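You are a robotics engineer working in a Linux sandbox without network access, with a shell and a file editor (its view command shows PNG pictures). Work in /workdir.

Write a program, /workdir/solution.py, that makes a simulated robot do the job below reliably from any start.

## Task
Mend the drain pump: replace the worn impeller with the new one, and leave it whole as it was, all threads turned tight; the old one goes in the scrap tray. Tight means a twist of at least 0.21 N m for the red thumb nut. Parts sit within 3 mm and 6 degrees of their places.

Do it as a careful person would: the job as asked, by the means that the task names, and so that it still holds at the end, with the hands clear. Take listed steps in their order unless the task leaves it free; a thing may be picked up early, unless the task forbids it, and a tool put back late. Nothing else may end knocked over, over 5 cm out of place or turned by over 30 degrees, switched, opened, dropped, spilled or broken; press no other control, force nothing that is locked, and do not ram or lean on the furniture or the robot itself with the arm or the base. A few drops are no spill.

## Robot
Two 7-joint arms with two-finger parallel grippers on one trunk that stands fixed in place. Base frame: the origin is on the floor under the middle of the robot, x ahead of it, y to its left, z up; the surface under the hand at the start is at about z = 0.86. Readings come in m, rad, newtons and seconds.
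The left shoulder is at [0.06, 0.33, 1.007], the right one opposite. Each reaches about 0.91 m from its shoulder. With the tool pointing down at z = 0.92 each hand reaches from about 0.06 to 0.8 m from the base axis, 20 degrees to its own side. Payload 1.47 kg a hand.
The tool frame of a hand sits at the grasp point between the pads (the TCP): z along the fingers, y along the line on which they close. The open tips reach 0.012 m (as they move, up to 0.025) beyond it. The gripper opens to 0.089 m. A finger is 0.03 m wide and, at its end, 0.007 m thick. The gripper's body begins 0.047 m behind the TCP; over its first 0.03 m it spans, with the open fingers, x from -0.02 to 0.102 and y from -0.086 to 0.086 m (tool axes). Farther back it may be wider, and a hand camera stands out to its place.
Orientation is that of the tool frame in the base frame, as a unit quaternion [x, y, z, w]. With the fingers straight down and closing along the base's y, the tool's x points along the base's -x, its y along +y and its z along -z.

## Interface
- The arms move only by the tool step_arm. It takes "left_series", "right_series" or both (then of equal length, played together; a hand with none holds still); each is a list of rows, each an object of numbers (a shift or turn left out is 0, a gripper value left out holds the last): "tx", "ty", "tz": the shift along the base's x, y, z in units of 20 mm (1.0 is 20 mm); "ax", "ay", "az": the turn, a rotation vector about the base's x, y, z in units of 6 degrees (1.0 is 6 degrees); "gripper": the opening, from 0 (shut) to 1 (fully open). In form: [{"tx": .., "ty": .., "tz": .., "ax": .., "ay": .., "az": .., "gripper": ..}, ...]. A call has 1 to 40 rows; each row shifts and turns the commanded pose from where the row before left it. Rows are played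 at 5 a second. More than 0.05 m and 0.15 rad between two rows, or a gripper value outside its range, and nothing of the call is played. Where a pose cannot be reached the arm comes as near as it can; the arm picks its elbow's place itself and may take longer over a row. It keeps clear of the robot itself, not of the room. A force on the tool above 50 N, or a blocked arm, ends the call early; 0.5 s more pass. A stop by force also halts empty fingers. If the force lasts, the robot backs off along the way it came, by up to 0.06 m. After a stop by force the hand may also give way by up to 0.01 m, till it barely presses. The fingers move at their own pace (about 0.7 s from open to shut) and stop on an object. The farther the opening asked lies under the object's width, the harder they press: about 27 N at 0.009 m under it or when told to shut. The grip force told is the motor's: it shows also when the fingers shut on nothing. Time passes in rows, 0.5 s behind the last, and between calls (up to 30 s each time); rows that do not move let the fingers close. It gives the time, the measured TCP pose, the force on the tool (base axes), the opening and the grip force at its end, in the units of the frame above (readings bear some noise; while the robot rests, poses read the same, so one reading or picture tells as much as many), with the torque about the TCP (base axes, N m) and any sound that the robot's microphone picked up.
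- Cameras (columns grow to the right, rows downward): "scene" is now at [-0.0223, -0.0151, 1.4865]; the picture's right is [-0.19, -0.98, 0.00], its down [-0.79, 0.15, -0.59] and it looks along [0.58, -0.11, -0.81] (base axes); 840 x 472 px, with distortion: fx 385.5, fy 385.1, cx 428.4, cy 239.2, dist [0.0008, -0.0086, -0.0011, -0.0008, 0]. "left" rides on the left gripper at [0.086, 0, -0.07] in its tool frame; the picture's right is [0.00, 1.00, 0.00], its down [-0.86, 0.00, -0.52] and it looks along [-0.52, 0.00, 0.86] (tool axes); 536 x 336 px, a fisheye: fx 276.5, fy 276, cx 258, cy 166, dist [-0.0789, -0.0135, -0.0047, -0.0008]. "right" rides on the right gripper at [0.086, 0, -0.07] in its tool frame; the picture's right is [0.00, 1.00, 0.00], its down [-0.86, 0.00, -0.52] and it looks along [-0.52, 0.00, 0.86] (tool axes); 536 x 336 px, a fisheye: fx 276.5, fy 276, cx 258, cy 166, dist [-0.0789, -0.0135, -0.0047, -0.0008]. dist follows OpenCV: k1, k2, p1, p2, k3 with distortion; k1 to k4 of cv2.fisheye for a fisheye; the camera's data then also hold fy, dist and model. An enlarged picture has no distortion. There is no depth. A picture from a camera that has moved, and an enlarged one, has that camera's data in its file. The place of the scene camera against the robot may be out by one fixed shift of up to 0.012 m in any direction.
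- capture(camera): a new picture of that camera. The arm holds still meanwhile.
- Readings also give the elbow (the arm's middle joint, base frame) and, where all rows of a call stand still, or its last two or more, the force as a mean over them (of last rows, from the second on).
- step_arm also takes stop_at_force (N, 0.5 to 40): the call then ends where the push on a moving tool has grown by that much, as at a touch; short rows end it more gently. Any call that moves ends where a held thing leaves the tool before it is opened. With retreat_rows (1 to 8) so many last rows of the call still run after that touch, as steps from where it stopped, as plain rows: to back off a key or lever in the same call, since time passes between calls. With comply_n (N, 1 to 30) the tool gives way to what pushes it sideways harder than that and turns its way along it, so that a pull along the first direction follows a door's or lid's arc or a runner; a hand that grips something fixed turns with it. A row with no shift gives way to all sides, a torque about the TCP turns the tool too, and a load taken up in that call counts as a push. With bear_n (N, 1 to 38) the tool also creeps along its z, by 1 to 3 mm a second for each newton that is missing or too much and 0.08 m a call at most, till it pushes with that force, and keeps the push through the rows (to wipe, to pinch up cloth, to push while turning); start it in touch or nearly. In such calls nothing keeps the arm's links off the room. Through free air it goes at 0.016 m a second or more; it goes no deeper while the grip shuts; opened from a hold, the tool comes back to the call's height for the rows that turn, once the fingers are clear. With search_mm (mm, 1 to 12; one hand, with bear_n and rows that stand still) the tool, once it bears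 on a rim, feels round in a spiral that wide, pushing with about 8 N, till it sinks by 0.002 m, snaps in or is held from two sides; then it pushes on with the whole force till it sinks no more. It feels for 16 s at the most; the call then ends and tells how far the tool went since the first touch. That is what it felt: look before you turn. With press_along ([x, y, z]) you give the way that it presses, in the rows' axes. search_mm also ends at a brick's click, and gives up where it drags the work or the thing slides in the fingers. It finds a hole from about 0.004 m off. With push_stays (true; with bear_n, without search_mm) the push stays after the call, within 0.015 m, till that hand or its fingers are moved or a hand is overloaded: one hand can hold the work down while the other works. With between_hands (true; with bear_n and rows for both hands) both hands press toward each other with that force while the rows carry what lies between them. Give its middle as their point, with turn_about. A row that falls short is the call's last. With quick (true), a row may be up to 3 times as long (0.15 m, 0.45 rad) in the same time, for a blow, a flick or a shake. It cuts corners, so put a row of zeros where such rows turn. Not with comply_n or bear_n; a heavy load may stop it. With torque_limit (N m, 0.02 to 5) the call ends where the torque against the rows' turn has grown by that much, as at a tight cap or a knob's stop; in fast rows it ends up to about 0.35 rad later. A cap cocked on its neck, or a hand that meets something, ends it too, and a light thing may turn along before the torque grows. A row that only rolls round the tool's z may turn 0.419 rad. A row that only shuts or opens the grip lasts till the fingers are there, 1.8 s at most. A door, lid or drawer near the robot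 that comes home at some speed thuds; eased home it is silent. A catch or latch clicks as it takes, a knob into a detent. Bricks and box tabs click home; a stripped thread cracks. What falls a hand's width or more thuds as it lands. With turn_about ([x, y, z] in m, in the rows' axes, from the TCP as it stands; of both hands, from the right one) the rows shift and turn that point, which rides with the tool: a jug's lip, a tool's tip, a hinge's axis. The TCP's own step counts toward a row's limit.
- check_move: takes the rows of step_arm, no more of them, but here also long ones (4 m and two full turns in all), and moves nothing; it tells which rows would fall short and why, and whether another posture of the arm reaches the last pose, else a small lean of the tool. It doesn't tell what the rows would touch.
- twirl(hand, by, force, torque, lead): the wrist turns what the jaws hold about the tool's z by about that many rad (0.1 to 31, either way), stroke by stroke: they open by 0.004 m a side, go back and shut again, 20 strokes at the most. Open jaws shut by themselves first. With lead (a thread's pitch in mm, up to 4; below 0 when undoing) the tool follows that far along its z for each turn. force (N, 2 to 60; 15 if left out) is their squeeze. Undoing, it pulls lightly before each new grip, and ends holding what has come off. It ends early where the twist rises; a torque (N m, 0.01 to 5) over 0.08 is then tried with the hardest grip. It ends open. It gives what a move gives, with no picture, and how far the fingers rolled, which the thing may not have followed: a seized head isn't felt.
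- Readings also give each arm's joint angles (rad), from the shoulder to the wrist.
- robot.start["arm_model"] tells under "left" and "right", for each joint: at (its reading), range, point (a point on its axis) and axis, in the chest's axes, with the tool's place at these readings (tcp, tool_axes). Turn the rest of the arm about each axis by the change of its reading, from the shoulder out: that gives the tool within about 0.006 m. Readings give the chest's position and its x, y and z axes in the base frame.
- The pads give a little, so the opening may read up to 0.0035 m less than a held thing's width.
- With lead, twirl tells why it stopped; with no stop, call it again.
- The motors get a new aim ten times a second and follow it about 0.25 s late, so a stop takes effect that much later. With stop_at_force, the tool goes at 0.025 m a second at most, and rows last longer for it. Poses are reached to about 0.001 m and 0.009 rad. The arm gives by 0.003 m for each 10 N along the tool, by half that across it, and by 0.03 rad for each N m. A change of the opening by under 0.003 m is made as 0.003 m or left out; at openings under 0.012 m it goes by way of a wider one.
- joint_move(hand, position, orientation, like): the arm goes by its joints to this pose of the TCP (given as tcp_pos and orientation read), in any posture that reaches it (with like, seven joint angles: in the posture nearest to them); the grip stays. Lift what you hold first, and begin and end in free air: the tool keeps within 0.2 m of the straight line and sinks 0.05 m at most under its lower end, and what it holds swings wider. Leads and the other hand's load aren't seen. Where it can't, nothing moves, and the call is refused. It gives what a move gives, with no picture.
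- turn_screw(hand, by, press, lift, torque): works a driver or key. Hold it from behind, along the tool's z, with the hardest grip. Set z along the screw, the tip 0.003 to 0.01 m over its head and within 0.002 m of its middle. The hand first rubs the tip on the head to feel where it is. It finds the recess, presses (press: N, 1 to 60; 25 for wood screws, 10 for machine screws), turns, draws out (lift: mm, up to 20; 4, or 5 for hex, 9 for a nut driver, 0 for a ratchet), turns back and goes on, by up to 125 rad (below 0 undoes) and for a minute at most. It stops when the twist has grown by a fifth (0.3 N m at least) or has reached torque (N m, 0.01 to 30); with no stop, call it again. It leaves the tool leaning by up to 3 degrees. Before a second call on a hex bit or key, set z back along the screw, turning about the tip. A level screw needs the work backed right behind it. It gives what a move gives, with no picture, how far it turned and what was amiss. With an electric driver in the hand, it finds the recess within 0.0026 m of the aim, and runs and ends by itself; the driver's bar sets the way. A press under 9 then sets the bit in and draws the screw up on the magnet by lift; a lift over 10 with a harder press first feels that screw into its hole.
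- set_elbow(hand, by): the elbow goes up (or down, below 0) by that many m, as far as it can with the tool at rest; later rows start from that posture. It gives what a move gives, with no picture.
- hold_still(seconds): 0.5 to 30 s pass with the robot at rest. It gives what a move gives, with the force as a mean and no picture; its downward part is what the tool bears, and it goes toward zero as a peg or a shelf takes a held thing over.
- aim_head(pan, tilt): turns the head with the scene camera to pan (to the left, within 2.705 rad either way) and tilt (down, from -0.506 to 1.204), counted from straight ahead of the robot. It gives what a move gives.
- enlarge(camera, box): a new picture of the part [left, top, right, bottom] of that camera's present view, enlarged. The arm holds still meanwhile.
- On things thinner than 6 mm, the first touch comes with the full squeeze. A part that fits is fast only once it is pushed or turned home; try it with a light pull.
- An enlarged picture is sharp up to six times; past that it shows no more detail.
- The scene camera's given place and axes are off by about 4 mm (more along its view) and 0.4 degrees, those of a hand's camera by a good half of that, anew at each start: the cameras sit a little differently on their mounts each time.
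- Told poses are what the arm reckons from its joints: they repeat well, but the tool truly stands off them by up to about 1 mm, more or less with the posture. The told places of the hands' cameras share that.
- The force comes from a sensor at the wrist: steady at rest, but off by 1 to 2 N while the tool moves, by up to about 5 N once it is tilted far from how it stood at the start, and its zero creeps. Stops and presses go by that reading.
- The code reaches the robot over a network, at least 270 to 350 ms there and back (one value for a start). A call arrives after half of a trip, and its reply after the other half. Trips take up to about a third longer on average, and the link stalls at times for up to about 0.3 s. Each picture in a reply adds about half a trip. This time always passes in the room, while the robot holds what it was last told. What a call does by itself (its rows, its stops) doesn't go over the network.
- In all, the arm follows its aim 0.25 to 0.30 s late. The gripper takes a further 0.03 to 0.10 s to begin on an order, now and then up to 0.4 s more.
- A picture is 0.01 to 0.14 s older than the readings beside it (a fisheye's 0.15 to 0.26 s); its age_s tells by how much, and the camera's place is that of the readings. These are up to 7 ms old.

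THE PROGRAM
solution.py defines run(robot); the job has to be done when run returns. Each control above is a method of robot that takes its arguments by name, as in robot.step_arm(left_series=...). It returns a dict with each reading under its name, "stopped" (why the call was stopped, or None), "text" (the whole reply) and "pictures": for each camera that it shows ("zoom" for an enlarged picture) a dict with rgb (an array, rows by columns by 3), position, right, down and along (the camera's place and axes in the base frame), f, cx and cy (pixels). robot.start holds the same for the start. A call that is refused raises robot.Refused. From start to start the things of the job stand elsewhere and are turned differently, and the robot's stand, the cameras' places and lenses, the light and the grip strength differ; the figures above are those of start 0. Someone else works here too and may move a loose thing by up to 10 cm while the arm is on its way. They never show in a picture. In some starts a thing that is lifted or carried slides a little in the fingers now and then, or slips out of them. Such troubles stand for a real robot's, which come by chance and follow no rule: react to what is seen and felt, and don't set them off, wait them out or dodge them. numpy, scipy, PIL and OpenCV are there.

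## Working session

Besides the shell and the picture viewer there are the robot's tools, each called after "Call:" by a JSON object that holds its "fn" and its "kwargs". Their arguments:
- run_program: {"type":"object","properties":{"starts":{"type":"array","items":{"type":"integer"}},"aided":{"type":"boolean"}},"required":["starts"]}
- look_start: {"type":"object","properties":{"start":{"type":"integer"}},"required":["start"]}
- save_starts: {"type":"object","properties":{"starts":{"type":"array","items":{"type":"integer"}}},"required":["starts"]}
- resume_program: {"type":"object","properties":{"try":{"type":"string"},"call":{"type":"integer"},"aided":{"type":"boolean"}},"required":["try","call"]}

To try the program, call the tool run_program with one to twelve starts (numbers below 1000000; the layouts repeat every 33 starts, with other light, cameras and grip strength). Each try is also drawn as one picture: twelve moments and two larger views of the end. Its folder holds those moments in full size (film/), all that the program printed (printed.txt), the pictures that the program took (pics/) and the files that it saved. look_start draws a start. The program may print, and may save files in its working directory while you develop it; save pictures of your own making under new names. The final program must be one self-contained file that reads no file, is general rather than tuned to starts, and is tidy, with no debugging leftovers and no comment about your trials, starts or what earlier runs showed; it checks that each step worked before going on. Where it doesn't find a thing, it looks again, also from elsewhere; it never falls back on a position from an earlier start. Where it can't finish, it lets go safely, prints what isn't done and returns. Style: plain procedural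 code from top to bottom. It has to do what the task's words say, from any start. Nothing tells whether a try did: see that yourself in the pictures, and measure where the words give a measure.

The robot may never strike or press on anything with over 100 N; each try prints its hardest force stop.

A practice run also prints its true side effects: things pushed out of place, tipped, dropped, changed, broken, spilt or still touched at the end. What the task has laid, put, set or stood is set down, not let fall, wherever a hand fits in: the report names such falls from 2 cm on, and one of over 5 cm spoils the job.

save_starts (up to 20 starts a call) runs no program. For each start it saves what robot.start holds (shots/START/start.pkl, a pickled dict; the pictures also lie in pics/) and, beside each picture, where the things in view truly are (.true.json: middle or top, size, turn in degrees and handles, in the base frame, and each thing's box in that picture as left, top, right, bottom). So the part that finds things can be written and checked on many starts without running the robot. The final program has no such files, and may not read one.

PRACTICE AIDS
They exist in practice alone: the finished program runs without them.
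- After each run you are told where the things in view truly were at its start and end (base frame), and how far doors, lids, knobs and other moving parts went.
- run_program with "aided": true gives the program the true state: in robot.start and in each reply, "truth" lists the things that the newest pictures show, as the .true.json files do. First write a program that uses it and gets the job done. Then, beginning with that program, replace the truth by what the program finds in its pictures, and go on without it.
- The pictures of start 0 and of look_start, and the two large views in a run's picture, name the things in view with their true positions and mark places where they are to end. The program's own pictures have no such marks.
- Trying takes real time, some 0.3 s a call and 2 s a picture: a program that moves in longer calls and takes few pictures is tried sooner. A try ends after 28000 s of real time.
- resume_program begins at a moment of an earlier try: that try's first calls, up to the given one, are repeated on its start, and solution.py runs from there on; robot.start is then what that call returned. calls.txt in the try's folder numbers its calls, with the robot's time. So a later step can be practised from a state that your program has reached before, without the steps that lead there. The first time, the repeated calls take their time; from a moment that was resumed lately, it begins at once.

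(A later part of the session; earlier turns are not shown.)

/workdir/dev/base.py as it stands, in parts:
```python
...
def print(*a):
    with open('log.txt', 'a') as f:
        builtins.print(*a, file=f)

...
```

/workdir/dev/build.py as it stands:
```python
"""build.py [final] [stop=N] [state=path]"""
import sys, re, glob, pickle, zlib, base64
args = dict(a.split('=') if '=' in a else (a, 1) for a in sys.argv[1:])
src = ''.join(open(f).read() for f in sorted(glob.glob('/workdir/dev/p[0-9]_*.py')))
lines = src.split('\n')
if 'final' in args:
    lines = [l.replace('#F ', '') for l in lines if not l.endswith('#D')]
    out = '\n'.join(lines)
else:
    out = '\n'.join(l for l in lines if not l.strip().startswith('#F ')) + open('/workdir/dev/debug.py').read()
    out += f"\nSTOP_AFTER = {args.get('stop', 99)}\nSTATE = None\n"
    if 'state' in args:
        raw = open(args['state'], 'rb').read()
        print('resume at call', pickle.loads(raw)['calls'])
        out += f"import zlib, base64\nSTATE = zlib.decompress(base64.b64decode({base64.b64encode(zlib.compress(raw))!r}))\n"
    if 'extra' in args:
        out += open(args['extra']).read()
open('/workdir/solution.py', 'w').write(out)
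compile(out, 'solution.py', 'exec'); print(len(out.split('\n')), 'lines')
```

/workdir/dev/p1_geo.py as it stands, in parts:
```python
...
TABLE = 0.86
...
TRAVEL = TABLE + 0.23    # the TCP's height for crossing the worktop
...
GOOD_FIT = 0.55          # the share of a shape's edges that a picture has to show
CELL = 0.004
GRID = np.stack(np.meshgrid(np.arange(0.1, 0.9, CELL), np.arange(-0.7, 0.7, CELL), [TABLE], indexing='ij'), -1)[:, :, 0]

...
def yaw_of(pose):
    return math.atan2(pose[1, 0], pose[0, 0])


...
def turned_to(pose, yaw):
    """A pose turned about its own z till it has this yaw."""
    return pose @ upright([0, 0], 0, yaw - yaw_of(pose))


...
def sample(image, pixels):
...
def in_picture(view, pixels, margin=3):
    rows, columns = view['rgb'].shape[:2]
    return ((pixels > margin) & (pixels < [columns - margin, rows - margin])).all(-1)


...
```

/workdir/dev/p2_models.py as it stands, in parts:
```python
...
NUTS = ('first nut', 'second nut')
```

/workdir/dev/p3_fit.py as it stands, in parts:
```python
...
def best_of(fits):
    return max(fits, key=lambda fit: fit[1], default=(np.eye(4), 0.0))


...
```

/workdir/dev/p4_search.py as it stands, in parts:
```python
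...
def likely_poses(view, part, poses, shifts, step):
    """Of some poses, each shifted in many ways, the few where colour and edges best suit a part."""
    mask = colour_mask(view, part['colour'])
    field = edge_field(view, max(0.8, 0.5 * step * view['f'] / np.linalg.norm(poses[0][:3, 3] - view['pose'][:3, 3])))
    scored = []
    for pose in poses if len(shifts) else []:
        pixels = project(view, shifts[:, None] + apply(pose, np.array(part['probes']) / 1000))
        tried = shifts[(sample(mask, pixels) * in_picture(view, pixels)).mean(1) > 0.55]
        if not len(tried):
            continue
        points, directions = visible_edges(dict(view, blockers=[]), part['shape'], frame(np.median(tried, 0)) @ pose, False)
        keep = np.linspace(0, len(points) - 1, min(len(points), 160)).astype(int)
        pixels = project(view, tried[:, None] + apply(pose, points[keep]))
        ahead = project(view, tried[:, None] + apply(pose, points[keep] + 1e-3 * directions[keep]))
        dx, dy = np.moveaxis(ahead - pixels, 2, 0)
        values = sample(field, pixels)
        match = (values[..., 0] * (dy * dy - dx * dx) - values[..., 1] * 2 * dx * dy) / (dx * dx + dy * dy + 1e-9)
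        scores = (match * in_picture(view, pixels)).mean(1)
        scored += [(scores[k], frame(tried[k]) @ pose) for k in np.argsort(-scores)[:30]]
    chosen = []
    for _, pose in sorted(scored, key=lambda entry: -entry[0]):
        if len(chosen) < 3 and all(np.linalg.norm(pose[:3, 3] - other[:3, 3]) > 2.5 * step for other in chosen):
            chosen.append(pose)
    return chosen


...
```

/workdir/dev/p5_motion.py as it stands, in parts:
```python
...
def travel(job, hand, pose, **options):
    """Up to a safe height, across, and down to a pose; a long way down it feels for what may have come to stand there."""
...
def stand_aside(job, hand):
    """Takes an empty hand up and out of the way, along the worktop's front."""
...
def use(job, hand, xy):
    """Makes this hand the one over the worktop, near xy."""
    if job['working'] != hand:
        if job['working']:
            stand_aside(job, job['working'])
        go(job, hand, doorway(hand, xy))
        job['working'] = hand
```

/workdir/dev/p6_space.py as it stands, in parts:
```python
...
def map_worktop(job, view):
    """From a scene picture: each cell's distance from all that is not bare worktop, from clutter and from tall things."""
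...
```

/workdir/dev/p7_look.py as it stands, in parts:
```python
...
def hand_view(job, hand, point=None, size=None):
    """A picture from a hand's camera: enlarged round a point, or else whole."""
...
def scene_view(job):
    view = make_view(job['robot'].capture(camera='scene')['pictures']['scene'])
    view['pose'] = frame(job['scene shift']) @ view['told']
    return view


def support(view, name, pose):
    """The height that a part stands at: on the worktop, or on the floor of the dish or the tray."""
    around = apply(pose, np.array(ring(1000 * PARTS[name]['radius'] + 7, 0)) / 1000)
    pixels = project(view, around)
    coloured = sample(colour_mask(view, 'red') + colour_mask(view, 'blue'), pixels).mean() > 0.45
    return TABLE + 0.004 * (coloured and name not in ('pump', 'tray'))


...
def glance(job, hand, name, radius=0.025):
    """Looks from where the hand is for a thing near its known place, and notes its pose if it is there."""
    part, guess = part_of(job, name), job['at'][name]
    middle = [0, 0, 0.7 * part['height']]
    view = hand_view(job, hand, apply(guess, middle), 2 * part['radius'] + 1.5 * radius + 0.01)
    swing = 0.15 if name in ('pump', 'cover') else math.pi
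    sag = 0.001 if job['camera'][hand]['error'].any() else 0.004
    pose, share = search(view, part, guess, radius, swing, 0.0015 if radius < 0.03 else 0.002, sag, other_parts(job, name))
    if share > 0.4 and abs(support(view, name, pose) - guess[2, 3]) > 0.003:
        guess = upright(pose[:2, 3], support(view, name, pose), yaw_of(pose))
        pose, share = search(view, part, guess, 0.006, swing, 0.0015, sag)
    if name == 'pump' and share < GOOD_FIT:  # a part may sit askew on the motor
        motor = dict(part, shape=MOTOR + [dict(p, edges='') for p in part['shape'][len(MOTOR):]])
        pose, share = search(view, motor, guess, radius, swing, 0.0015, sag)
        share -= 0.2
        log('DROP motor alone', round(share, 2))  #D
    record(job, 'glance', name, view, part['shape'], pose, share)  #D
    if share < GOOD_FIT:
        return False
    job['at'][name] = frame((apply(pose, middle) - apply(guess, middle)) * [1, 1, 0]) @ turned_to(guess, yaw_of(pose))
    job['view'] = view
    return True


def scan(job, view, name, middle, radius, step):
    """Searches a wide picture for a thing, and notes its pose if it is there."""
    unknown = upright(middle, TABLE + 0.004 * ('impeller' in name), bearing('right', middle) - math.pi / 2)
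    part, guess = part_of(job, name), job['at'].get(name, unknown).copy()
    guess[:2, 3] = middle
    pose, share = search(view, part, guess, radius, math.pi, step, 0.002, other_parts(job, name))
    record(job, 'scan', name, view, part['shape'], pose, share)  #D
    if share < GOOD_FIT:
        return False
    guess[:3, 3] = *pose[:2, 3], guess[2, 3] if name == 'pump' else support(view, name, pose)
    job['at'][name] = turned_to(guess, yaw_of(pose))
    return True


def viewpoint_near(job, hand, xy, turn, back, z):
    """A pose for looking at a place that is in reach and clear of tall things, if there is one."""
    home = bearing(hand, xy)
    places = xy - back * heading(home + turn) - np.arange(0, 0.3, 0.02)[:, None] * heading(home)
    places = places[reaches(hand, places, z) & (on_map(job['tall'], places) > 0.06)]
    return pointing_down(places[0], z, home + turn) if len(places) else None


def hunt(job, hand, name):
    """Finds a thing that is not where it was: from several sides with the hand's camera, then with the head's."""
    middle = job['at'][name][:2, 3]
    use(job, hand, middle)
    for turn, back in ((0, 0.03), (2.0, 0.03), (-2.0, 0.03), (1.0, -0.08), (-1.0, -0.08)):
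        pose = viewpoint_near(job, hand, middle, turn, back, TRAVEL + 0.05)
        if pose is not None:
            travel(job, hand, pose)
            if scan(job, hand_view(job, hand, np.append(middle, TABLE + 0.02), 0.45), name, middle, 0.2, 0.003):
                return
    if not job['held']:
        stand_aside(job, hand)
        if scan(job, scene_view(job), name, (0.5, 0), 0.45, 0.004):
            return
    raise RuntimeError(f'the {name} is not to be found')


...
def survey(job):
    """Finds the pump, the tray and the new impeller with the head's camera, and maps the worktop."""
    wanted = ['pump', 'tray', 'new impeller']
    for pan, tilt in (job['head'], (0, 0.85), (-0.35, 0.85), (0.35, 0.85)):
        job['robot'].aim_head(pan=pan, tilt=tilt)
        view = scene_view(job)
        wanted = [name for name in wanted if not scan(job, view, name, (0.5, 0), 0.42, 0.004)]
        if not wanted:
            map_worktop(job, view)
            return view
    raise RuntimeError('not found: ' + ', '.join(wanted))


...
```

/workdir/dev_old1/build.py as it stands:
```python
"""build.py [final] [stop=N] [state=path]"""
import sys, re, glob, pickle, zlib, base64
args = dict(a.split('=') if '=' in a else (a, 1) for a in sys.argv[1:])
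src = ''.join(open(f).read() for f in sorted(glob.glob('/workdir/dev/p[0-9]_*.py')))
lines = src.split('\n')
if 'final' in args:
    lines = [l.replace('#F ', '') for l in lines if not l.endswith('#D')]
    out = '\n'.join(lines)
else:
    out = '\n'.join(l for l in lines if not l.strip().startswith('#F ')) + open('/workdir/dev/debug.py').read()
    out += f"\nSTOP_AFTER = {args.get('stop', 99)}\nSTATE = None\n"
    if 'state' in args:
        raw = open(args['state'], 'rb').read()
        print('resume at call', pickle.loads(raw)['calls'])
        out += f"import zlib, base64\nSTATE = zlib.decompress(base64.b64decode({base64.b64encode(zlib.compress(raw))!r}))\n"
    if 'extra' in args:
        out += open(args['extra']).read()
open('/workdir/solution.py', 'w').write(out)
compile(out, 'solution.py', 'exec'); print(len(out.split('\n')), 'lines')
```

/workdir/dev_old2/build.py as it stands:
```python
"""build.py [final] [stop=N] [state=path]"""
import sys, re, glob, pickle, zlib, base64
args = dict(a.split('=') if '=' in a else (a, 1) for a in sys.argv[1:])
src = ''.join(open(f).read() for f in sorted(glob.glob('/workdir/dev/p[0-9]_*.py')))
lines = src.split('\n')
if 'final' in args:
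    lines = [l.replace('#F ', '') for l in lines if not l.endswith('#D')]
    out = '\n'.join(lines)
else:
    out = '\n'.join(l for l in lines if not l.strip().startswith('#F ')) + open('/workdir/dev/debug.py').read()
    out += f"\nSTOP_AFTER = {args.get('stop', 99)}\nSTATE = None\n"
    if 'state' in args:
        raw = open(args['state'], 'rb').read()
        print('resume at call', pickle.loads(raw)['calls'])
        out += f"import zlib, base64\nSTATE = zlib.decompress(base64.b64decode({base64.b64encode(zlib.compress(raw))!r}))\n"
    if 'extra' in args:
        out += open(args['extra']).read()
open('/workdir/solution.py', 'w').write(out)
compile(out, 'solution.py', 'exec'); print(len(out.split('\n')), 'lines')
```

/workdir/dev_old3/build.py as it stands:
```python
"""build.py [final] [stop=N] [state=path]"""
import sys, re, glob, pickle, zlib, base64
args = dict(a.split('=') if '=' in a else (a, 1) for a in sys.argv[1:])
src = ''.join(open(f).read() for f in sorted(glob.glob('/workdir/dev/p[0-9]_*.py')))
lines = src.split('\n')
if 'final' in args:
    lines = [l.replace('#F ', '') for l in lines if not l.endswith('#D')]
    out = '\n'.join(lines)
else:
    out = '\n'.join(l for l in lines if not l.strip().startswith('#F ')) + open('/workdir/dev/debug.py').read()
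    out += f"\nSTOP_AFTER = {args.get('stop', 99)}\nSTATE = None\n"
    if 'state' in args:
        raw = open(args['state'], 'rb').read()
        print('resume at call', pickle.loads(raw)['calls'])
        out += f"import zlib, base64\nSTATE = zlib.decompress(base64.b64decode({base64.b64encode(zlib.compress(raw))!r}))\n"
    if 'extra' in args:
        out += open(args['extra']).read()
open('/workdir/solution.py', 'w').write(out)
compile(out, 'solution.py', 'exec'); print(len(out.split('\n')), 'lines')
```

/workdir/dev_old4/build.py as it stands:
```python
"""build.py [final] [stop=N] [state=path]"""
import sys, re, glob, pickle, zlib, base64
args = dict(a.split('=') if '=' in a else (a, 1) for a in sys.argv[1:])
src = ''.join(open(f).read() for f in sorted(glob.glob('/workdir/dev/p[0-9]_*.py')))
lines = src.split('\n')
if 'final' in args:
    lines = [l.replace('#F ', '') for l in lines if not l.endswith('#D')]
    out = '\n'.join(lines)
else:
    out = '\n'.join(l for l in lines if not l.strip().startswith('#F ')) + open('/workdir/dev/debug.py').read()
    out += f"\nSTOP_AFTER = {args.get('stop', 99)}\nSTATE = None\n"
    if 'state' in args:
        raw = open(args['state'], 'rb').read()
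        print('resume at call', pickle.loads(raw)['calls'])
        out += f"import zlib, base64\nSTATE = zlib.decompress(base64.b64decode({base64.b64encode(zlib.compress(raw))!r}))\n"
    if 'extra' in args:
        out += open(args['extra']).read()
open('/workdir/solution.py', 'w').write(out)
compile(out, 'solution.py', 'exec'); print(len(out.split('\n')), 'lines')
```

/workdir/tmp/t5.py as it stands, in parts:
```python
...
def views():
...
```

```bash
cd /workdir; awk '/step 5/,0' runs/030_start176/log.txt | cut -c1-200 | head -62 | grep -v "g=69\|g=70"; awk '/step 5/,0' runs/029_start134/log.txt | cut -c1-200 | head -12
```

```text
===== step 5 put the worn impeller in the tray calls=223 t=504.7 wall=857
  [224] t=508 r n=11 p=[418.8, -31.6, 1075.1] yaw=50.2 e=[0.3, 0.0, 0.1] F=[-0.2, 0.1, 0.0] T=[-0.03, -0.04, 0.01] g=32.0  
  <25> glance pump share=0.91 at=[424.8, -24.5, 860.2] yaw=-84.5 tilt=0.2 err=[0.8, -1.3, 0.2] dyaw=-0.5 truetilt=0
  <26> inspect worn impeller share=0.87 at=[424.8, -24.3, 930.4] yaw=-84.5 tilt=0.1 err=[0.9, -1.3, 0.4] dyaw=-0.5 truetilt=0
height worn impeller 0.2
  [226] t=511 r n=5 p=[424.4, -23.6, 1074.6] yaw=90.8 e=[-0.4, 0.7, -0.4] F=[-0.4, 0.2, -0.4] T=[-0.03, -0.05, 0.01] g=32.0  
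  [227] t=512 r n=1 p=[424.6, -25.0, 1050.7] yaw=90.6 e=[-0.2, -0.7, 0.7] F=[-0.4, 0.3, -0.1] T=[-0.04, -0.06, 0.01] g=32.0  
  [228] t=515 r n=12 p=[424.4, -24.3, 990.6] yaw=90.2 e=[-0.4, -0.0, -0.5] F=[-0.1, 0.2, -0.5] T=[-0.02, -0.01, 0.02] g=32.0 {'stop_at_force': 8} 
  [229] t=517 r n=5 p=[424.1, -24.4, 967.4] yaw=90.2 e=[-0.7, -0.1, 0.3] F=[-0.3, 0.3, -0.1] T=[-0.05, -0.05, 0.03] g=32.0 {'stop_at_force': 6} 
  [230] t=518 r n=1 p=[425.5, -24.4, 967.6] yaw=90.6 e=[0.7, -0.1, 0.5] F=[-0.2, 0.4, 0.0] T=[-0.06, -0.03, 0.02] g=32.0  
  [231] t=519 r n=1 p=[425.4, -24.4, 967.7] yaw=90.6 e=[0.6, -0.1, 0.6] F=[-0.3, 0.4, -0.1] T=[-0.06, -0.04, 0.02] g=32.0  
  [232] t=520 r n=1 p=[424.0, -24.3, 966.3] yaw=90.6 e=[-0.8, -0.0, -0.8] F=[-0.4, 0.4, -0.1] T=[-0.07, -0.06, 0.02] g=32.0  
  [233] t=521 r n=1 p=[424.1, -24.1, 966.6] yaw=90.6 e=[-0.7, 0.2, -0.5] F=[-0.4, 0.3, -0.1] T=[-0.05, -0.06, 0.02] g=32.0  
  [234] t=523 r n=2 p=[425.1, -24.0, 968.0] yaw=90.6 e=[0.7, 0.2, 1.2] F=[2.0, 1.4, 1.4] T=[-0.02, -0.14, 0.01] g=14.0  
  [235] t=524 r n=7 p=[424.5, -24.1, 968.2] yaw=90.6 e=[0.0, 0.0, 0.0] F=[0.4, 0.7, 0.3] T=[-0.07, -0.1, 0.02] g=14.0 {'stop_at_force': 7} stopped in row 3 (right hand): the force on the tool changed
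  [236] t=526 r n=1 p=[424.5, -24.1, 968.2] yaw=90.6 e=[0.1, 0.1, 1.4] F=[-0.7, 0.0, 2.4] T=[-0.1, -0.07, 0.02] g=14.0 {'stop_at_force': 5} 
  [237] t=527 r n=2 p=[424.4, -24.1, 967.1] yaw=90.2 e=[-0.0, 0.0, -0.5] F=[-0.3, 0.4, -0.1] T=[-0.06, -0.05, 0.01] g=32.0  
  [238] t=528 r n=3 p=[424.4, -24.0, 996.9] yaw=90.2 e=[-0.0, 0.1, -0.7] F=[-0.3, 0.3, -0.2] T=[-0.04, -0.04, 0.01] g=32.0  
!!!!! TROUBLE put the worn impeller in the tray the worn impeller does not come out ['scrap_worn:1481', 'take_out:1229', 'draw_out:1242']
  [239] t=530 r n=2 p=[424.3, -23.9, 996.8] yaw=90.2 e=[-0.1, 0.1, -0.1] F=[-0.3, 0.5, -0.2] T=[-0.08, -0.04, 0.01] g=40.0  
  [240] t=534 r n=7 p=[424.2, -24.9, 1089.7] yaw=90.2 e=[-0.2, -0.9, -0.3] F=[-0.5, 0.2, -0.3] T=[-0.05, -0.06, 0.01] g=40.0 {'stop_at_force': 12} 
  [241] t=537 r n=6 p=[418.5, -32.0, 1075.2] yaw=50.6 e=[0.1, 0.0, 0.2] F=[0.0, 0.4, 0.0] T=[-0.07, -0.01, 0.01] g=32.0  
  <27> glance pump share=0.91 at=[424.9, -24.2, 859.7] yaw=-84.5 tilt=0.2 err=[0.9, -1.0, -0.3] dyaw=-0.5 truetilt=0
  <28> inspect worn impeller share=0.86 at=[424.7, -24.1, 930.2] yaw=-84.5 tilt=0.2 err=[0.7, -0.1, 0.2] dyaw=-0.5 truetilt=0
height worn impeller 0.0
  [243] t=540 r n=5 p=[424.8, -23.7, 1074.7] yaw=90.5 e=[-0.1, 0.3, -0.3] F=[-0.3, 0.2, 0.0] T=[-0.04, -0.05, 0.02] g=32.0  
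  [244] t=541 r n=1 p=[425.1, -24.6, 1050.9] yaw=90.6 e=[0.2, -0.6, 0.9] F=[-0.3, 0.4, 0.0] T=[-0.07, -0.04, 0.01] g=32.0  
  [245] t=544 r n=12 p=[425.1, -24.1, 989.9] yaw=90.6 e=[0.2, -0.1, -1.2] F=[-0.3, 0.5, 0.0] T=[-0.08, -0.06, 0.02] g=32.0 {'stop_at_force': 8} 
  [246] t=546 r n=5 p=[425.1, -24.2, 966.6] yaw=90.6 e=[0.2, -0.2, -0.5] F=[-0.4, 0.3, 0.1] T=[-0.06, -0.04, 0.02] g=32.0 {'stop_at_force': 6} 
  [247] t=547 r n=2 p=[425.0, -24.3, 966.6] yaw=90.6 e=[-0.0, -0.2, -0.2] F=[-0.3, 0.3, 0.0] T=[-0.07, -0.04, 0.02] g=14.0  
  [248] t=550 r n=7 p=[425.5, -24.0, 987.6] yaw=90.6 e=[0.5, 0.1, 0.8] F=[-0.2, 0.3, -0.3] T=[-0.05, -0.03, 0.02] g=14.0 {'stop_at_force': 7} 
  [249] t=552 r n=7 p=[425.6, -24.7, 1089.1] yaw=90.0 e=[0.6, -0.6, -0.9] F=[-0.1, 0.4, -0.3] T=[-0.07, -0.01, 0.01] g=14.0  
spots 0.021 0 {'worn impeller': [0.364, -0.164]}
  [250] t=556 r n=16 p=[364.1, -163.0, 1089.5] yaw=-41.3 e=[0.1, 1.0, -0.5] F=[-0.6, 0.5, -0.5] T=[-0.09, -0.06, 0.02] g=14.0  
bare 1.0 0.056 0.028
  [252] t=558 r n=2 p=[364.2, -163.7, 1050.3] yaw=-41.4 e=[0.2, 0.3, 0.3] F=[-0.4, 0.5, -0.1] T=[-0.08, -0.04, 0.01] g=14.0  
  [253] t=564 r n=23 p=[364.3, -163.9, 937.6] yaw=-41.5 e=[0.3, 0.1, 0.6] F=[-0.2, 0.4, -0.2] T=[-0.07, -0.03, 0.02] g=14.0 {'stop_at_force': 8} 
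  <29> hold worn impeller share=0.96 at=[364.4, -164.2, 900.2] yaw=143.4 tilt=0.3 err=[-0.5, -0.2, 0.2] dyaw=-0.6 truetilt=0
  [255] t=566 r n=7 p=[364.3, -163.8, 902.1] yaw=-41.5 e=[0.4, 0.5, -0.5] F=[-0.2, 0.5, -0.3] T=[-0.08, -0.03, 0.02] g=14.0 {'stop_at_force': 4} 
  [256] t=569 r n=14 p=[364.8, -163.7, 896.7] yaw=-41.5 e=[0.0, 0.0, 0.0] F=[-0.3, 0.3, 0.3] T=[-0.06, -0.03, 0.03] g=14.0 {'stop_at_force': 3} stopped in row 8 (right hand): the force on the tool cha
set down worn impeller [ 0.3648 -0.1635  0.8601]
  [257] t=570 r n=2 p=[364.8, -163.7, 896.7] yaw=-41.5 e=[0.0, -0.0, 0.0] F=[-0.2, 0.3, 0.0] T=[-0.06, -0.01, 0.02] g=32.0  
  [258] t=572 r n=3 p=[364.4, -163.9, 926.8] yaw=-41.5 e=[-0.4, -0.2, 0.1] F=[-0.3, 0.4, -0.4] T=[-0.06, -0.04, 0.01] g=32.0  
  [259] t=576 r n=15 p=[268.8, -163.9, 1199.9] yaw=38.7 e=[-1.2, -0.1, -0.1] F=[-0.7, 0.4, 0.0] T=[-0.06, -0.08, 0.02] g=32.0  
  [260] t=579 r n=10 p=[279.9, -520.8, 1249.5] yaw=-40.7 e=[-0.1, -0.8, -0.5] F=[-0.4, 0.2, -0.1] T=[-0.04, -0.04, 0.02] g=32.0  
  [261] t=584 l n=16 p=[269.8, -99.3, 1199.7] yaw=-64.0 e=[-0.2, 0.7, -0.3] F=[0.3, -0.6, -0.2] T=[0.06, 0.03, 0.01] g=88.7  
  [262] t=585 l n=4 p=[365.1, -163.2, 1089.1] yaw=-41.8 e=[0.3, 0.3, -0.9] F=[0.7, 0.9, -0.2] T=[-0.14, 0.04, 0.02] g=32.0  
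  <30> glance worn impeller share=0.89 at=[363.9, -164.4, 856.5] yaw=143.4 tilt=0.0 err=[-1.1, -0.4, -3.5] dyaw=-0.6 truetilt=0
  [264] t=588 l n=1 p=[363.2, -164.7, 1050.1] yaw=-41.3 e=[-0.7, -0.3, 0.1] F=[0.4, -0.4, -0.3] T=[0.04, 0.05, 0.01] g=32.0  
  [265] t=593 l n=22 p=[363.4, -164.6, 941.5] yaw=-41.4 e=[-0.5, -0.2, -0.5] F=[0.1, -0.1, -0.8] T=[0.0, 0.01, 0.01] g=32.0 {'stop_at_force': 8} 
  <31> glance worn impeller share=0.98 at=[364.2, -163.3, 856.4] yaw=143.4 tilt=0.0 err=[-0.8, 0.7, -3.6] dyaw=-0.6 truetilt=0
  [267] t=595 l n=1 p=[364.1, -163.1, 922.2] yaw=-41.3 e=[-0.1, 0.2, 1.2] F=[0.1, -0.2, -0.3] T=[0.02, 0.0, 0.01] g=32.0  
  [268] t=597 l n=5 p=[364.3, -163.3, 896.9] yaw=-41.4 e=[0.1, 0.0, -0.1] F=[0.5, -0.3, -0.3] T=[0.01, 0.05, 0.01] g=32.0 {'stop_at_force': 6} 
  [269] t=598 l n=2 p=[364.5, -163.0, 896.8] yaw=-41.6 e=[0.3, 0.3, -0.1] F=[0.4, -0.2, 0.0] T=[0.0, 0.04, 0.01] g=14.0  
  [270] t=600 l n=3 p=[364.1, -163.5, 917.0] yaw=-41.6 e=[-0.1, -0.2, 0.1] F=[0.5, -0.5, -0.4] T=[0.05, 0.06, 0.01] g=14.0  
DROP[worn impeller,table,49]
  [271] t=606 l n=24 p=[408.0, 219.1, 1089.6] yaw=-18.1 e=[0.1, 0.9, -0.4] F=[0.6, -0.2, 0.1] T=[0.01, 0.08, 0.01] g=2.5  
!!!!! TROUBLE put the worn impeller in the tray the worn impeller slipped out of the fingers ['scrap_worn:1483', 'find:1026', 'travel:617', 'go:595', 'check_hold:583']
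  [272] t=608 l n=2 p=[408.2, 218.9, 1089.6] yaw=-17.9 e=[0.2, -0.2, 0.0] F=[0.5, -0.4, 0.1] T=[0.04, 0.06, 0.01] g=40.5  
  [273] t=609 l n=1 p=[408.2, 218.9, 1089.6] yaw=-17.9 e=[0.2, -0.2, -0.4] F=[0.5, -0.3, 0.1] T=[0.02, 0.06, 0.01] g=40.5 {'stop_at_force': 12} 
===== step 5 put the worn impeller in the tray calls=246 t=542.7 wall=954
  [247] t=546 r n=9 p=[542.4, -88.8, 1075.1] yaw=70.5 e=[0.1, -0.6, 0.1] F=[0.1, 0.7, -0.2] T=[-0.1, 0.01, 0.0] g=32.1  
  <29> glance pump share=0.90 at=[545.4, -78.7, 859.7] yaw=-64.0 tilt=0.0 err=[0.4, 0.3, -0.3] dyaw=-0.0 truetilt=0
  <30> inspect worn impeller share=0.85 at=[545.3, -78.7, 929.8] yaw=-64.0 tilt=0.1 err=[0.4, 0.3, -0.2] dyaw=-0.0 truetilt=0
height worn impeller -0.2
  [249] t=548 r n=5 p=[544.9, -78.5, 1075.1] yaw=110.8 e=[-0.4, 0.2, 0.1] F=[0.2, 0.2, -0.3] T=[-0.03, 0.05, 0.0] g=31.5  
  [250] t=550 r n=1 p=[545.5, -78.0, 1056.3] yaw=111.0 e=[0.2, 0.7, 0.4] F=[-0.4, 0.3, -0.5] T=[-0.04, -0.04, 0.01] g=32.1  
  [251] t=553 r n=14 p=[545.1, -78.1, 990.0] yaw=111.0 e=[-0.2, 0.6, -0.9] F=[0.2, 0.5, -0.2] T=[-0.07, 0.03, 0.02] g=31.5 {'stop_at_force': 8} 
  [252] t=555 r n=5 p=[545.0, -78.9, 966.5] yaw=111.0 e=[-0.3, -0.2, -0.4] F=[-0.2, 0.2, -0.2] T=[-0.01, -0.03, 0.01] g=31.5 {'stop_at_force': 6} 
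  [253] t=557 r n=2 p=[545.1, -78.8, 967.0] yaw=111.0 e=[-0.0, 0.0, 0.3] F=[0.0, 0.1, 0.1] T=[-0.01, -0.02, 0.02] g=14.1  
  [254] t=558 r n=7 p=[545.5, -78.6, 970.7] yaw=111.0 e=[0.0, 0.0, 0.0] F=[-1.5, -0.2, 3.5] T=[-0.12, 0.06, 0.0] g=14.1 {'stop_at_force': 7} stopped in row 3 (right hand): the force on the tool change
  [255] t=560 r n=3 p=[545.6, -78.6, 969.1] yaw=111.0 e=[0.5, 0.2, 2.4] F=[-1.5, 0.4, 5.1] T=[-0.09, 0.09, 0.01] g=14.1 {'stop_at_force': 5} 
```

```bash
cd /workdir; awk '/DROP.worn/,0' runs/030_start176/log.txt | grep "share=\|TROUBLE\|g=[0-9]\." | cut -c1-200 | head -14; echo; grep -n "share=" runs/030_start171/log.txt | sed -n '14,22p;74,92p' | cut -c1-190; echo; grep -h "truetilt=[1-9]" runs/029*/log.txt runs/030*/log.txt | grep -v nut | sed 's/.*> \([a-z]*\) \(.*\) share.*truetilt=/\2 /' | sort | uniq -c
```

```text
  [271] t=606 l n=24 p=[408.0, 219.1, 1089.6] yaw=-18.1 e=[0.1, 0.9, -0.4] F=[0.6, -0.2, 0.1] T=[0.01, 0.08, 0.01] g=2.5  
!!!!! TROUBLE put the worn impeller in the tray the worn impeller slipped out of the fingers ['scrap_worn:1483', 'find:1026', 'travel:617', 'go:595', 'check_hold:583']
  <32> fallen worn impeller share=0.36 at=[327.7, 249.6, 860.7] yaw=166.0 tilt=12.2 err=[-35.1, 409.5, 0.4] dyaw=18.0 truetilt=0
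  <33> fallen worn impeller share=0.36 at=[327.7, 249.6, 860.7] yaw=166.0 tilt=12.2 err=[-35.1, 409.5, 0.4] dyaw=18.0 truetilt=0
  <34> fallen worn impeller share=0.36 at=[327.7, 249.6, 860.7] yaw=166.0 tilt=12.2 err=[-35.1, 409.5, 0.4] dyaw=18.0 truetilt=0
  <35> scan worn impeller share=0.45 at=[226.9, 191.7, 860.4] yaw=166.9 tilt=0.0 err=[-134.1, 353.7, 0.4] dyaw=18.9 truetilt=0
  <36> scan worn impeller share=0.67 at=[543.5, 238.3, 862.3] yaw=166.9 tilt=0.0 err=[182.5, 400.3, 2.3] dyaw=18.9 truetilt=0
  <37> glance worn impeller share=0.67 at=[545.9, 239.2, 866.2] yaw=166.9 tilt=0.0 err=[184.9, 401.2, 6.2] dyaw=18.9 truetilt=0
  <38> glance worn impeller share=0.75 at=[550.0, 239.3, 865.8] yaw=166.9 tilt=0.0 err=[189.0, 401.3, 5.8] dyaw=18.9 truetilt=0
  [292] t=652 l n=2 p=[549.8, 239.3, 897.2] yaw=-18.1 e=[-0.1, -0.0, 0.1] F=[0.3, -0.5, 0.0] T=[0.06, 0.03, 0.02] g=2.5  
!!!!! TROUBLE put the worn impeller in the tray the fingers missed the worn impeller ['scrap_worn:1482', 'fetch:1214', 'pick_up:1163', 'close_on:1645', 'close_on:1145']
  <39> glance worn impeller share=0.73 at=[547.3, 240.0, 850.5] yaw=166.9 tilt=0.0 err=[186.3, 402.0, -9.5] dyaw=18.9 truetilt=0
  <40> glance worn impeller share=0.73 at=[549.6, 240.2, 863.5] yaw=166.9 tilt=0.0 err=[188.6, 402.2, 3.5] dyaw=18.9 truetilt=0
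  [303] t=677 l n=2 p=[549.7, 239.6, 897.0] yaw=-18.1 e=[0.1, -0.3, 0.1] F=[0.0, -0.7, 0.0] T=[0.08, -0.01, 0.01] g=3.2  

107:  <14> inspect second nut share=0.88 at=[431.7, -120.3, 986.6] yaw=-82.4 tilt=0.1 err=[-0.3, -0.3, -0.4] dyaw=-0.4 truetilt=0
184:  <15> fallen second nut share=0.33 at=[441.1, -0.6, 1029.1] yaw=2.6 tilt=32.4 err=[15.6, 222.9, 167.9] dyaw=120.6 truetilt=0
185:  <16> fallen second nut share=0.33 at=[441.1, -0.6, 1029.1] yaw=2.6 tilt=32.4 err=[15.6, 222.9, 167.9] dyaw=120.6 truetilt=0
186:  <17> fallen second nut share=0.33 at=[441.1, -0.6, 1029.1] yaw=2.6 tilt=32.4 err=[15.6, 222.9, 167.9] dyaw=120.6 truetilt=0
190:  <18> fallen second nut share=0.87 at=[427.9, -226.4, 860.4] yaw=2.1 tilt=2.1 err=[0.2, 0.5, 0.4] dyaw=120.1 truetilt=0
191:  <19> fallen second nut share=0.87 at=[427.9, -226.4, 860.4] yaw=2.1 tilt=2.1 err=[0.2, 0.5, 0.4] dyaw=120.1 truetilt=0
192:  <20> fallen second nut share=0.87 at=[427.9, -226.4, 860.4] yaw=2.1 tilt=2.1 err=[0.2, 0.5, 0.4] dyaw=120.1 truetilt=0
205:  <21> hold second nut share=0.98 at=[499.9, -197.0, 900.6] yaw=103.9 tilt=1.7 err=[-0.0, -0.7, 0.6] dyaw=120.9 truetilt=0
213:  <22> glance pump share=0.76 at=[424.7, -68.1, 859.8] yaw=-82.9 tilt=0.1 err=[0.8, -0.2, -0.2] dyaw=0.1 truetilt=0
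466:  <74> fallen cover share=0.28 at=[427.8, -58.6, 950.3] yaw=-91.0 tilt=5.3 err=[128.9, 57.0, 89.2] dyaw=54.0 truetilt=0
467:  <75> fallen cover share=0.28 at=[427.8, -58.6, 950.3] yaw=-91.0 tilt=5.3 err=[128.9, 57.0, 89.2] dyaw=54.0 truetilt=0
468:  <76> fallen cover share=0.28 at=[427.8, -58.6, 950.3] yaw=-91.0 tilt=5.3 err=[128.9, 57.0, 89.2] dyaw=54.0 truetilt=0
472:  <77> fallen cover share=0.48 at=[298.4, -122.0, 860.8] yaw=-77.9 tilt=5.1 err=[0.0, -9.3, -0.3] dyaw=67.1 truetilt=0
473:  <78> fallen cover share=0.48 at=[298.4, -122.0, 860.8] yaw=-77.9 tilt=5.1 err=[0.0, -9.3, -0.3] dyaw=67.1 truetilt=0
474:  <79> fallen cover share=0.48 at=[298.4, -122.0, 860.8] yaw=-77.9 tilt=5.1 err=[0.0, -9.3, -0.3] dyaw=67.1 truetilt=0
476:  <80> scan cover share=0.86 at=[292.8, -123.7, 860.6] yaw=-145.2 tilt=0.1 err=[1.8, 1.0, 0.6] dyaw=-0.2 truetilt=0
478:  <81> glance cover share=0.85 at=[291.8, -124.5, 860.3] yaw=-144.7 tilt=0.0 err=[0.8, 0.1, 0.3] dyaw=0.3 truetilt=0
481:  <82> glance cover share=0.86 at=[292.1, -124.6, 860.5] yaw=-144.9 tilt=0.0 err=[1.0, -0.0, 0.5] dyaw=0.1 truetilt=0
487:  <83> glance pump share=0.71 at=[424.6, -68.3, 859.9] yaw=-82.6 tilt=0.0 err=[0.6, -0.3, -0.1] dyaw=0.4 truetilt=0
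488:  <84> hold cover share=0.90 at=[401.0, -86.5, 1029.4] yaw=-83.0 tilt=0.3 err=[0.7, 0.4, -0.6] dyaw=-0.0 truetilt=0
499:  <85> glance pump share=0.77 at=[424.6, -68.0, 860.0] yaw=-82.3 tilt=0.0 err=[-0.4, 0.0, 0.0] dyaw=0.7 truetilt=0
500:  <86> inspect cover share=0.83 at=[424.7, -67.9, 938.2] yaw=-82.1 tilt=0.1 err=[0.2, 0.7, 0.2] dyaw=-0.1 truetilt=0
504:  <87> glance first nut share=0.08 at=[437.0, -204.1, 860.0] yaw=180.0 tilt=0.0 err=[-62.0, -9.1, -0.0] dyaw=-164.0 truetilt=0
506:  <88> scan first nut share=0.38 at=[589.2, -320.3, 860.1] yaw=180.0 tilt=0.0 err=[90.2, -125.3, 0.1] dyaw=-164.0 truetilt=0
508:  <89> scan first nut share=0.58 at=[596.7, -324.6, 860.3] yaw=180.0 tilt=0.0 err=[97.7, -129.6, 0.3] dyaw=-164.0 truetilt=0
510:  <90> glance first nut share=0.57 at=[595.8, -325.4, 859.6] yaw=180.0 tilt=0.0 err=[96.8, -130.4, -0.4] dyaw=-164.0 truetilt=0
513:  <91> glance first nut share=0.42 at=[600.8, -327.4, 860.2] yaw=180.0 tilt=0.0 err=[101.8, -132.4, 0.2] dyaw=-164.0 truetilt=0
515:  <92> scan first nut share=0.51 at=[595.9, -324.4, 860.3] yaw=180.0 tilt=0.0 err=[96.9, -129.4, 0.3] dyaw=-164.0 truetilt=0

      5 cover 1
      4 cover 9
      6 new impeller 1
      5 strainer 1
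     60 strainer 150
      6 worn impeller 1
      2 worn impeller 3
```

```bash
cd /workdir; python - <<'EOF'
def sub(f, a, b):
    s = open(f).read(); assert s.count(a) == 1, (f, a, s.count(a)); open(f, 'w').write(s.replace(a, b))
sub('dev/p4_search.py', '''        tried = shifts[(sample(mask, pixels) * in_picture(view, pixels)).mean(1) > 0.55]
''', '''        coloured = (sample(mask, pixels) * in_picture(view, pixels)).mean(1)
        tried, coloured = shifts[coloured > 0.55], coloured[coloured > 0.55]
''')
sub('dev/p4_search.py', '''        scores = (match * in_picture(view, pixels)).mean(1)
''', '''        scores = (match * in_picture(view, pixels)).mean(1) * np.sqrt(coloured)
''')
sub('dev/p4_search.py', '''        if len(chosen) < 3 and all(np.linalg.norm(pose[:3, 3] - other[:3, 3]) > 2.5 * step for other in chosen):
''', '''        apart = step * (2.5 if len(chosen) < 3 else 12)
        if len(chosen) < 6 and all(np.linalg.norm(pose[:3, 3] - other[:3, 3]) > apart for other in chosen):
''')
sub('dev/p1_geo.py', '''CELL = 0.004
''', '''SURE_FIT = 0.75          # the share at which there is no need to look further
CELL = 0.004
''')
sub('dev/p7_look.py', '''    """Searches a wide picture for a thing, and notes its pose if it is there."""
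''', '''    """Searches a wide picture for a thing. Returns its likeliest pose and the share that fits."""
''')
sub('dev/p7_look.py', '''    if share < GOOD_FIT:
        return False
    guess[:3, 3] = *pose[:2, 3], guess[2, 3] if name == 'pump' else support(view, name, pose)
    job['at'][name] = turned_to(guess, yaw_of(pose))
    return True
''', '''    guess[:3, 3] = *pose[:2, 3], guess[2, 3] if name == 'pump' else support(view, name, pose)
    return turned_to(guess, yaw_of(pose)), share
''')
sub('dev/p7_look.py', '''    middle = job['at'][name][:2, 3]
    use(job, hand, middle)
    for turn, back in ((0, 0.03), (2.0, 0.03), (-2.0, 0.03), (1.0, -0.08), (-1.0, -0.08)):
        pose = viewpoint_near(job, hand, middle, turn, back, TRAVEL + 0.05)
        if pose is not None:
            travel(job, hand, pose)
            if scan(job, hand_view(job, hand, np.append(middle, TABLE + 0.02), 0.45), name, middle, 0.2, 0.003):
                return
    if not job['held']:
        stand_aside(job, hand)
        if scan(job, scene_view(job), name, (0.5, 0), 0.45, 0.004):
            return
    raise RuntimeError(f'the {name} is not to be found')
''', '''    middle, fits = job['at'][name][:2, 3], []
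    use(job, hand, middle)
    for turn, back in ((0, 0.03), (2.0, 0.03), (-2.0, 0.03), (1.0, -0.08), (-1.0, -0.08)):
        pose = viewpoint_near(job, hand, middle, turn, back, TRAVEL + 0.05)
        if pose is not None and best_of(fits)[1] < SURE_FIT:
            travel(job, hand, pose)
            fits.append(scan(job, hand_view(job, hand, np.append(middle, TABLE + 0.02), 0.45), name, middle, 0.2, 0.003))
    if not job['held'] and best_of(fits)[1] < SURE_FIT:
        stand_aside(job, hand)
        fits.append(scan(job, scene_view(job), name, (0.5, 0), 0.45, 0.004))
    pose, share = best_of(fits)
    if share < GOOD_FIT:
        raise RuntimeError(f'the {name} is not to be found')
    job['at'][name] = pose
''')
sub('dev/p7_look.py', '''    wanted = ['pump', 'tray', 'new impeller']
    for pan, tilt in (job['head'], (0, 0.85), (-0.35, 0.85), (0.35, 0.85)):
        job['robot'].aim_head(pan=pan, tilt=tilt)
        view = scene_view(job)
        wanted = [name for name in wanted if not scan(job, view, name, (0.5, 0), 0.42, 0.004)]
        if not wanted:
            map_worktop(job, view)
            return view
    raise RuntimeError('not found: ' + ', '.join(wanted))
''', '''    fits = {'pump': [], 'tray': [], 'new impeller': []}
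    for pan, tilt in (job['head'], (-0.3, 0.85), (0.3, 0.85), (0, 0.85)):
        job['robot'].aim_head(pan=pan, tilt=tilt)
        view = scene_view(job)
        for name in fits:
            fits[name].append(scan(job, view, name, (0.5, 0), 0.42, 0.004))
        if all(best_of(found)[1] > SURE_FIT - 0.08 for found in fits.values()):
            break
    for name in fits:
        pose, share = best_of(fits[name])
        if share < GOOD_FIT:
            raise RuntimeError(f'the {name} is not to be found')
        job['at'][name] = pose
    map_worktop(job, view)
    return view
''')
EOF
cat > tmp/t6.py <<'EOF'
import sys; sys.path.insert(0,'/workdir/dev'); sys.path.insert(0,'/workdir/tmp')
from t5 import *
import time
vt.record=lambda *a: None
bad=0; sh=[]; t0=time.time()
for i,(run,v,tr) in enumerate(views()):
    if i%2!=int(sys.argv[1]): continue
    job=dict(at={},fitted=dict.fromkeys(('worn impeller','strainer','cover')+NUTS,0.0),held=None,lost=set()); r=[]
    for n,tn in (('pump','drain pump motor'),('tray','drain scrap'),('new impeller','new impeller')):
        p,s=scan(job,v,n,(0.5,0),0.42,0.004); t=[t for t in tr if t['name']==tn][0]
        e=np.linalg.norm(p[:2,3]-t.get('centre',t.get('top'))[:2]); r+=[s,e]
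        if e>.03 or s<.7: print(run,n,round(s,2),round(e,3))
    sh.append(r)
print(len(sh),np.min(sh,0).round(3),np.max(sh,0).round(3),(time.time()-t0)/len(sh))
EOF
python tmp/t6.py 0 > tmp/o1 2>&1 & python tmp/t6.py 1 > tmp/o2 2>&1; wait; cat tmp/o1 tmp/o2
```

```text
027_start85 tray 0.7 0.014
49 [0.741 0.001 0.697 0.002 0.785 0.002] [0.862 0.022 1.    0.027 0.94  0.024] 8.40046957560948
027_start79 pump 0.7 0.009
030_start180 tray 0.7 0.018
48 [0.697 0.001 0.697 0.    0.821 0.001] [0.86  0.016 0.986 0.018 0.928 0.016] 8.633028571804365
```

```bash
cd /workdir; python dev/build.py
```

```text
1647 lines
```

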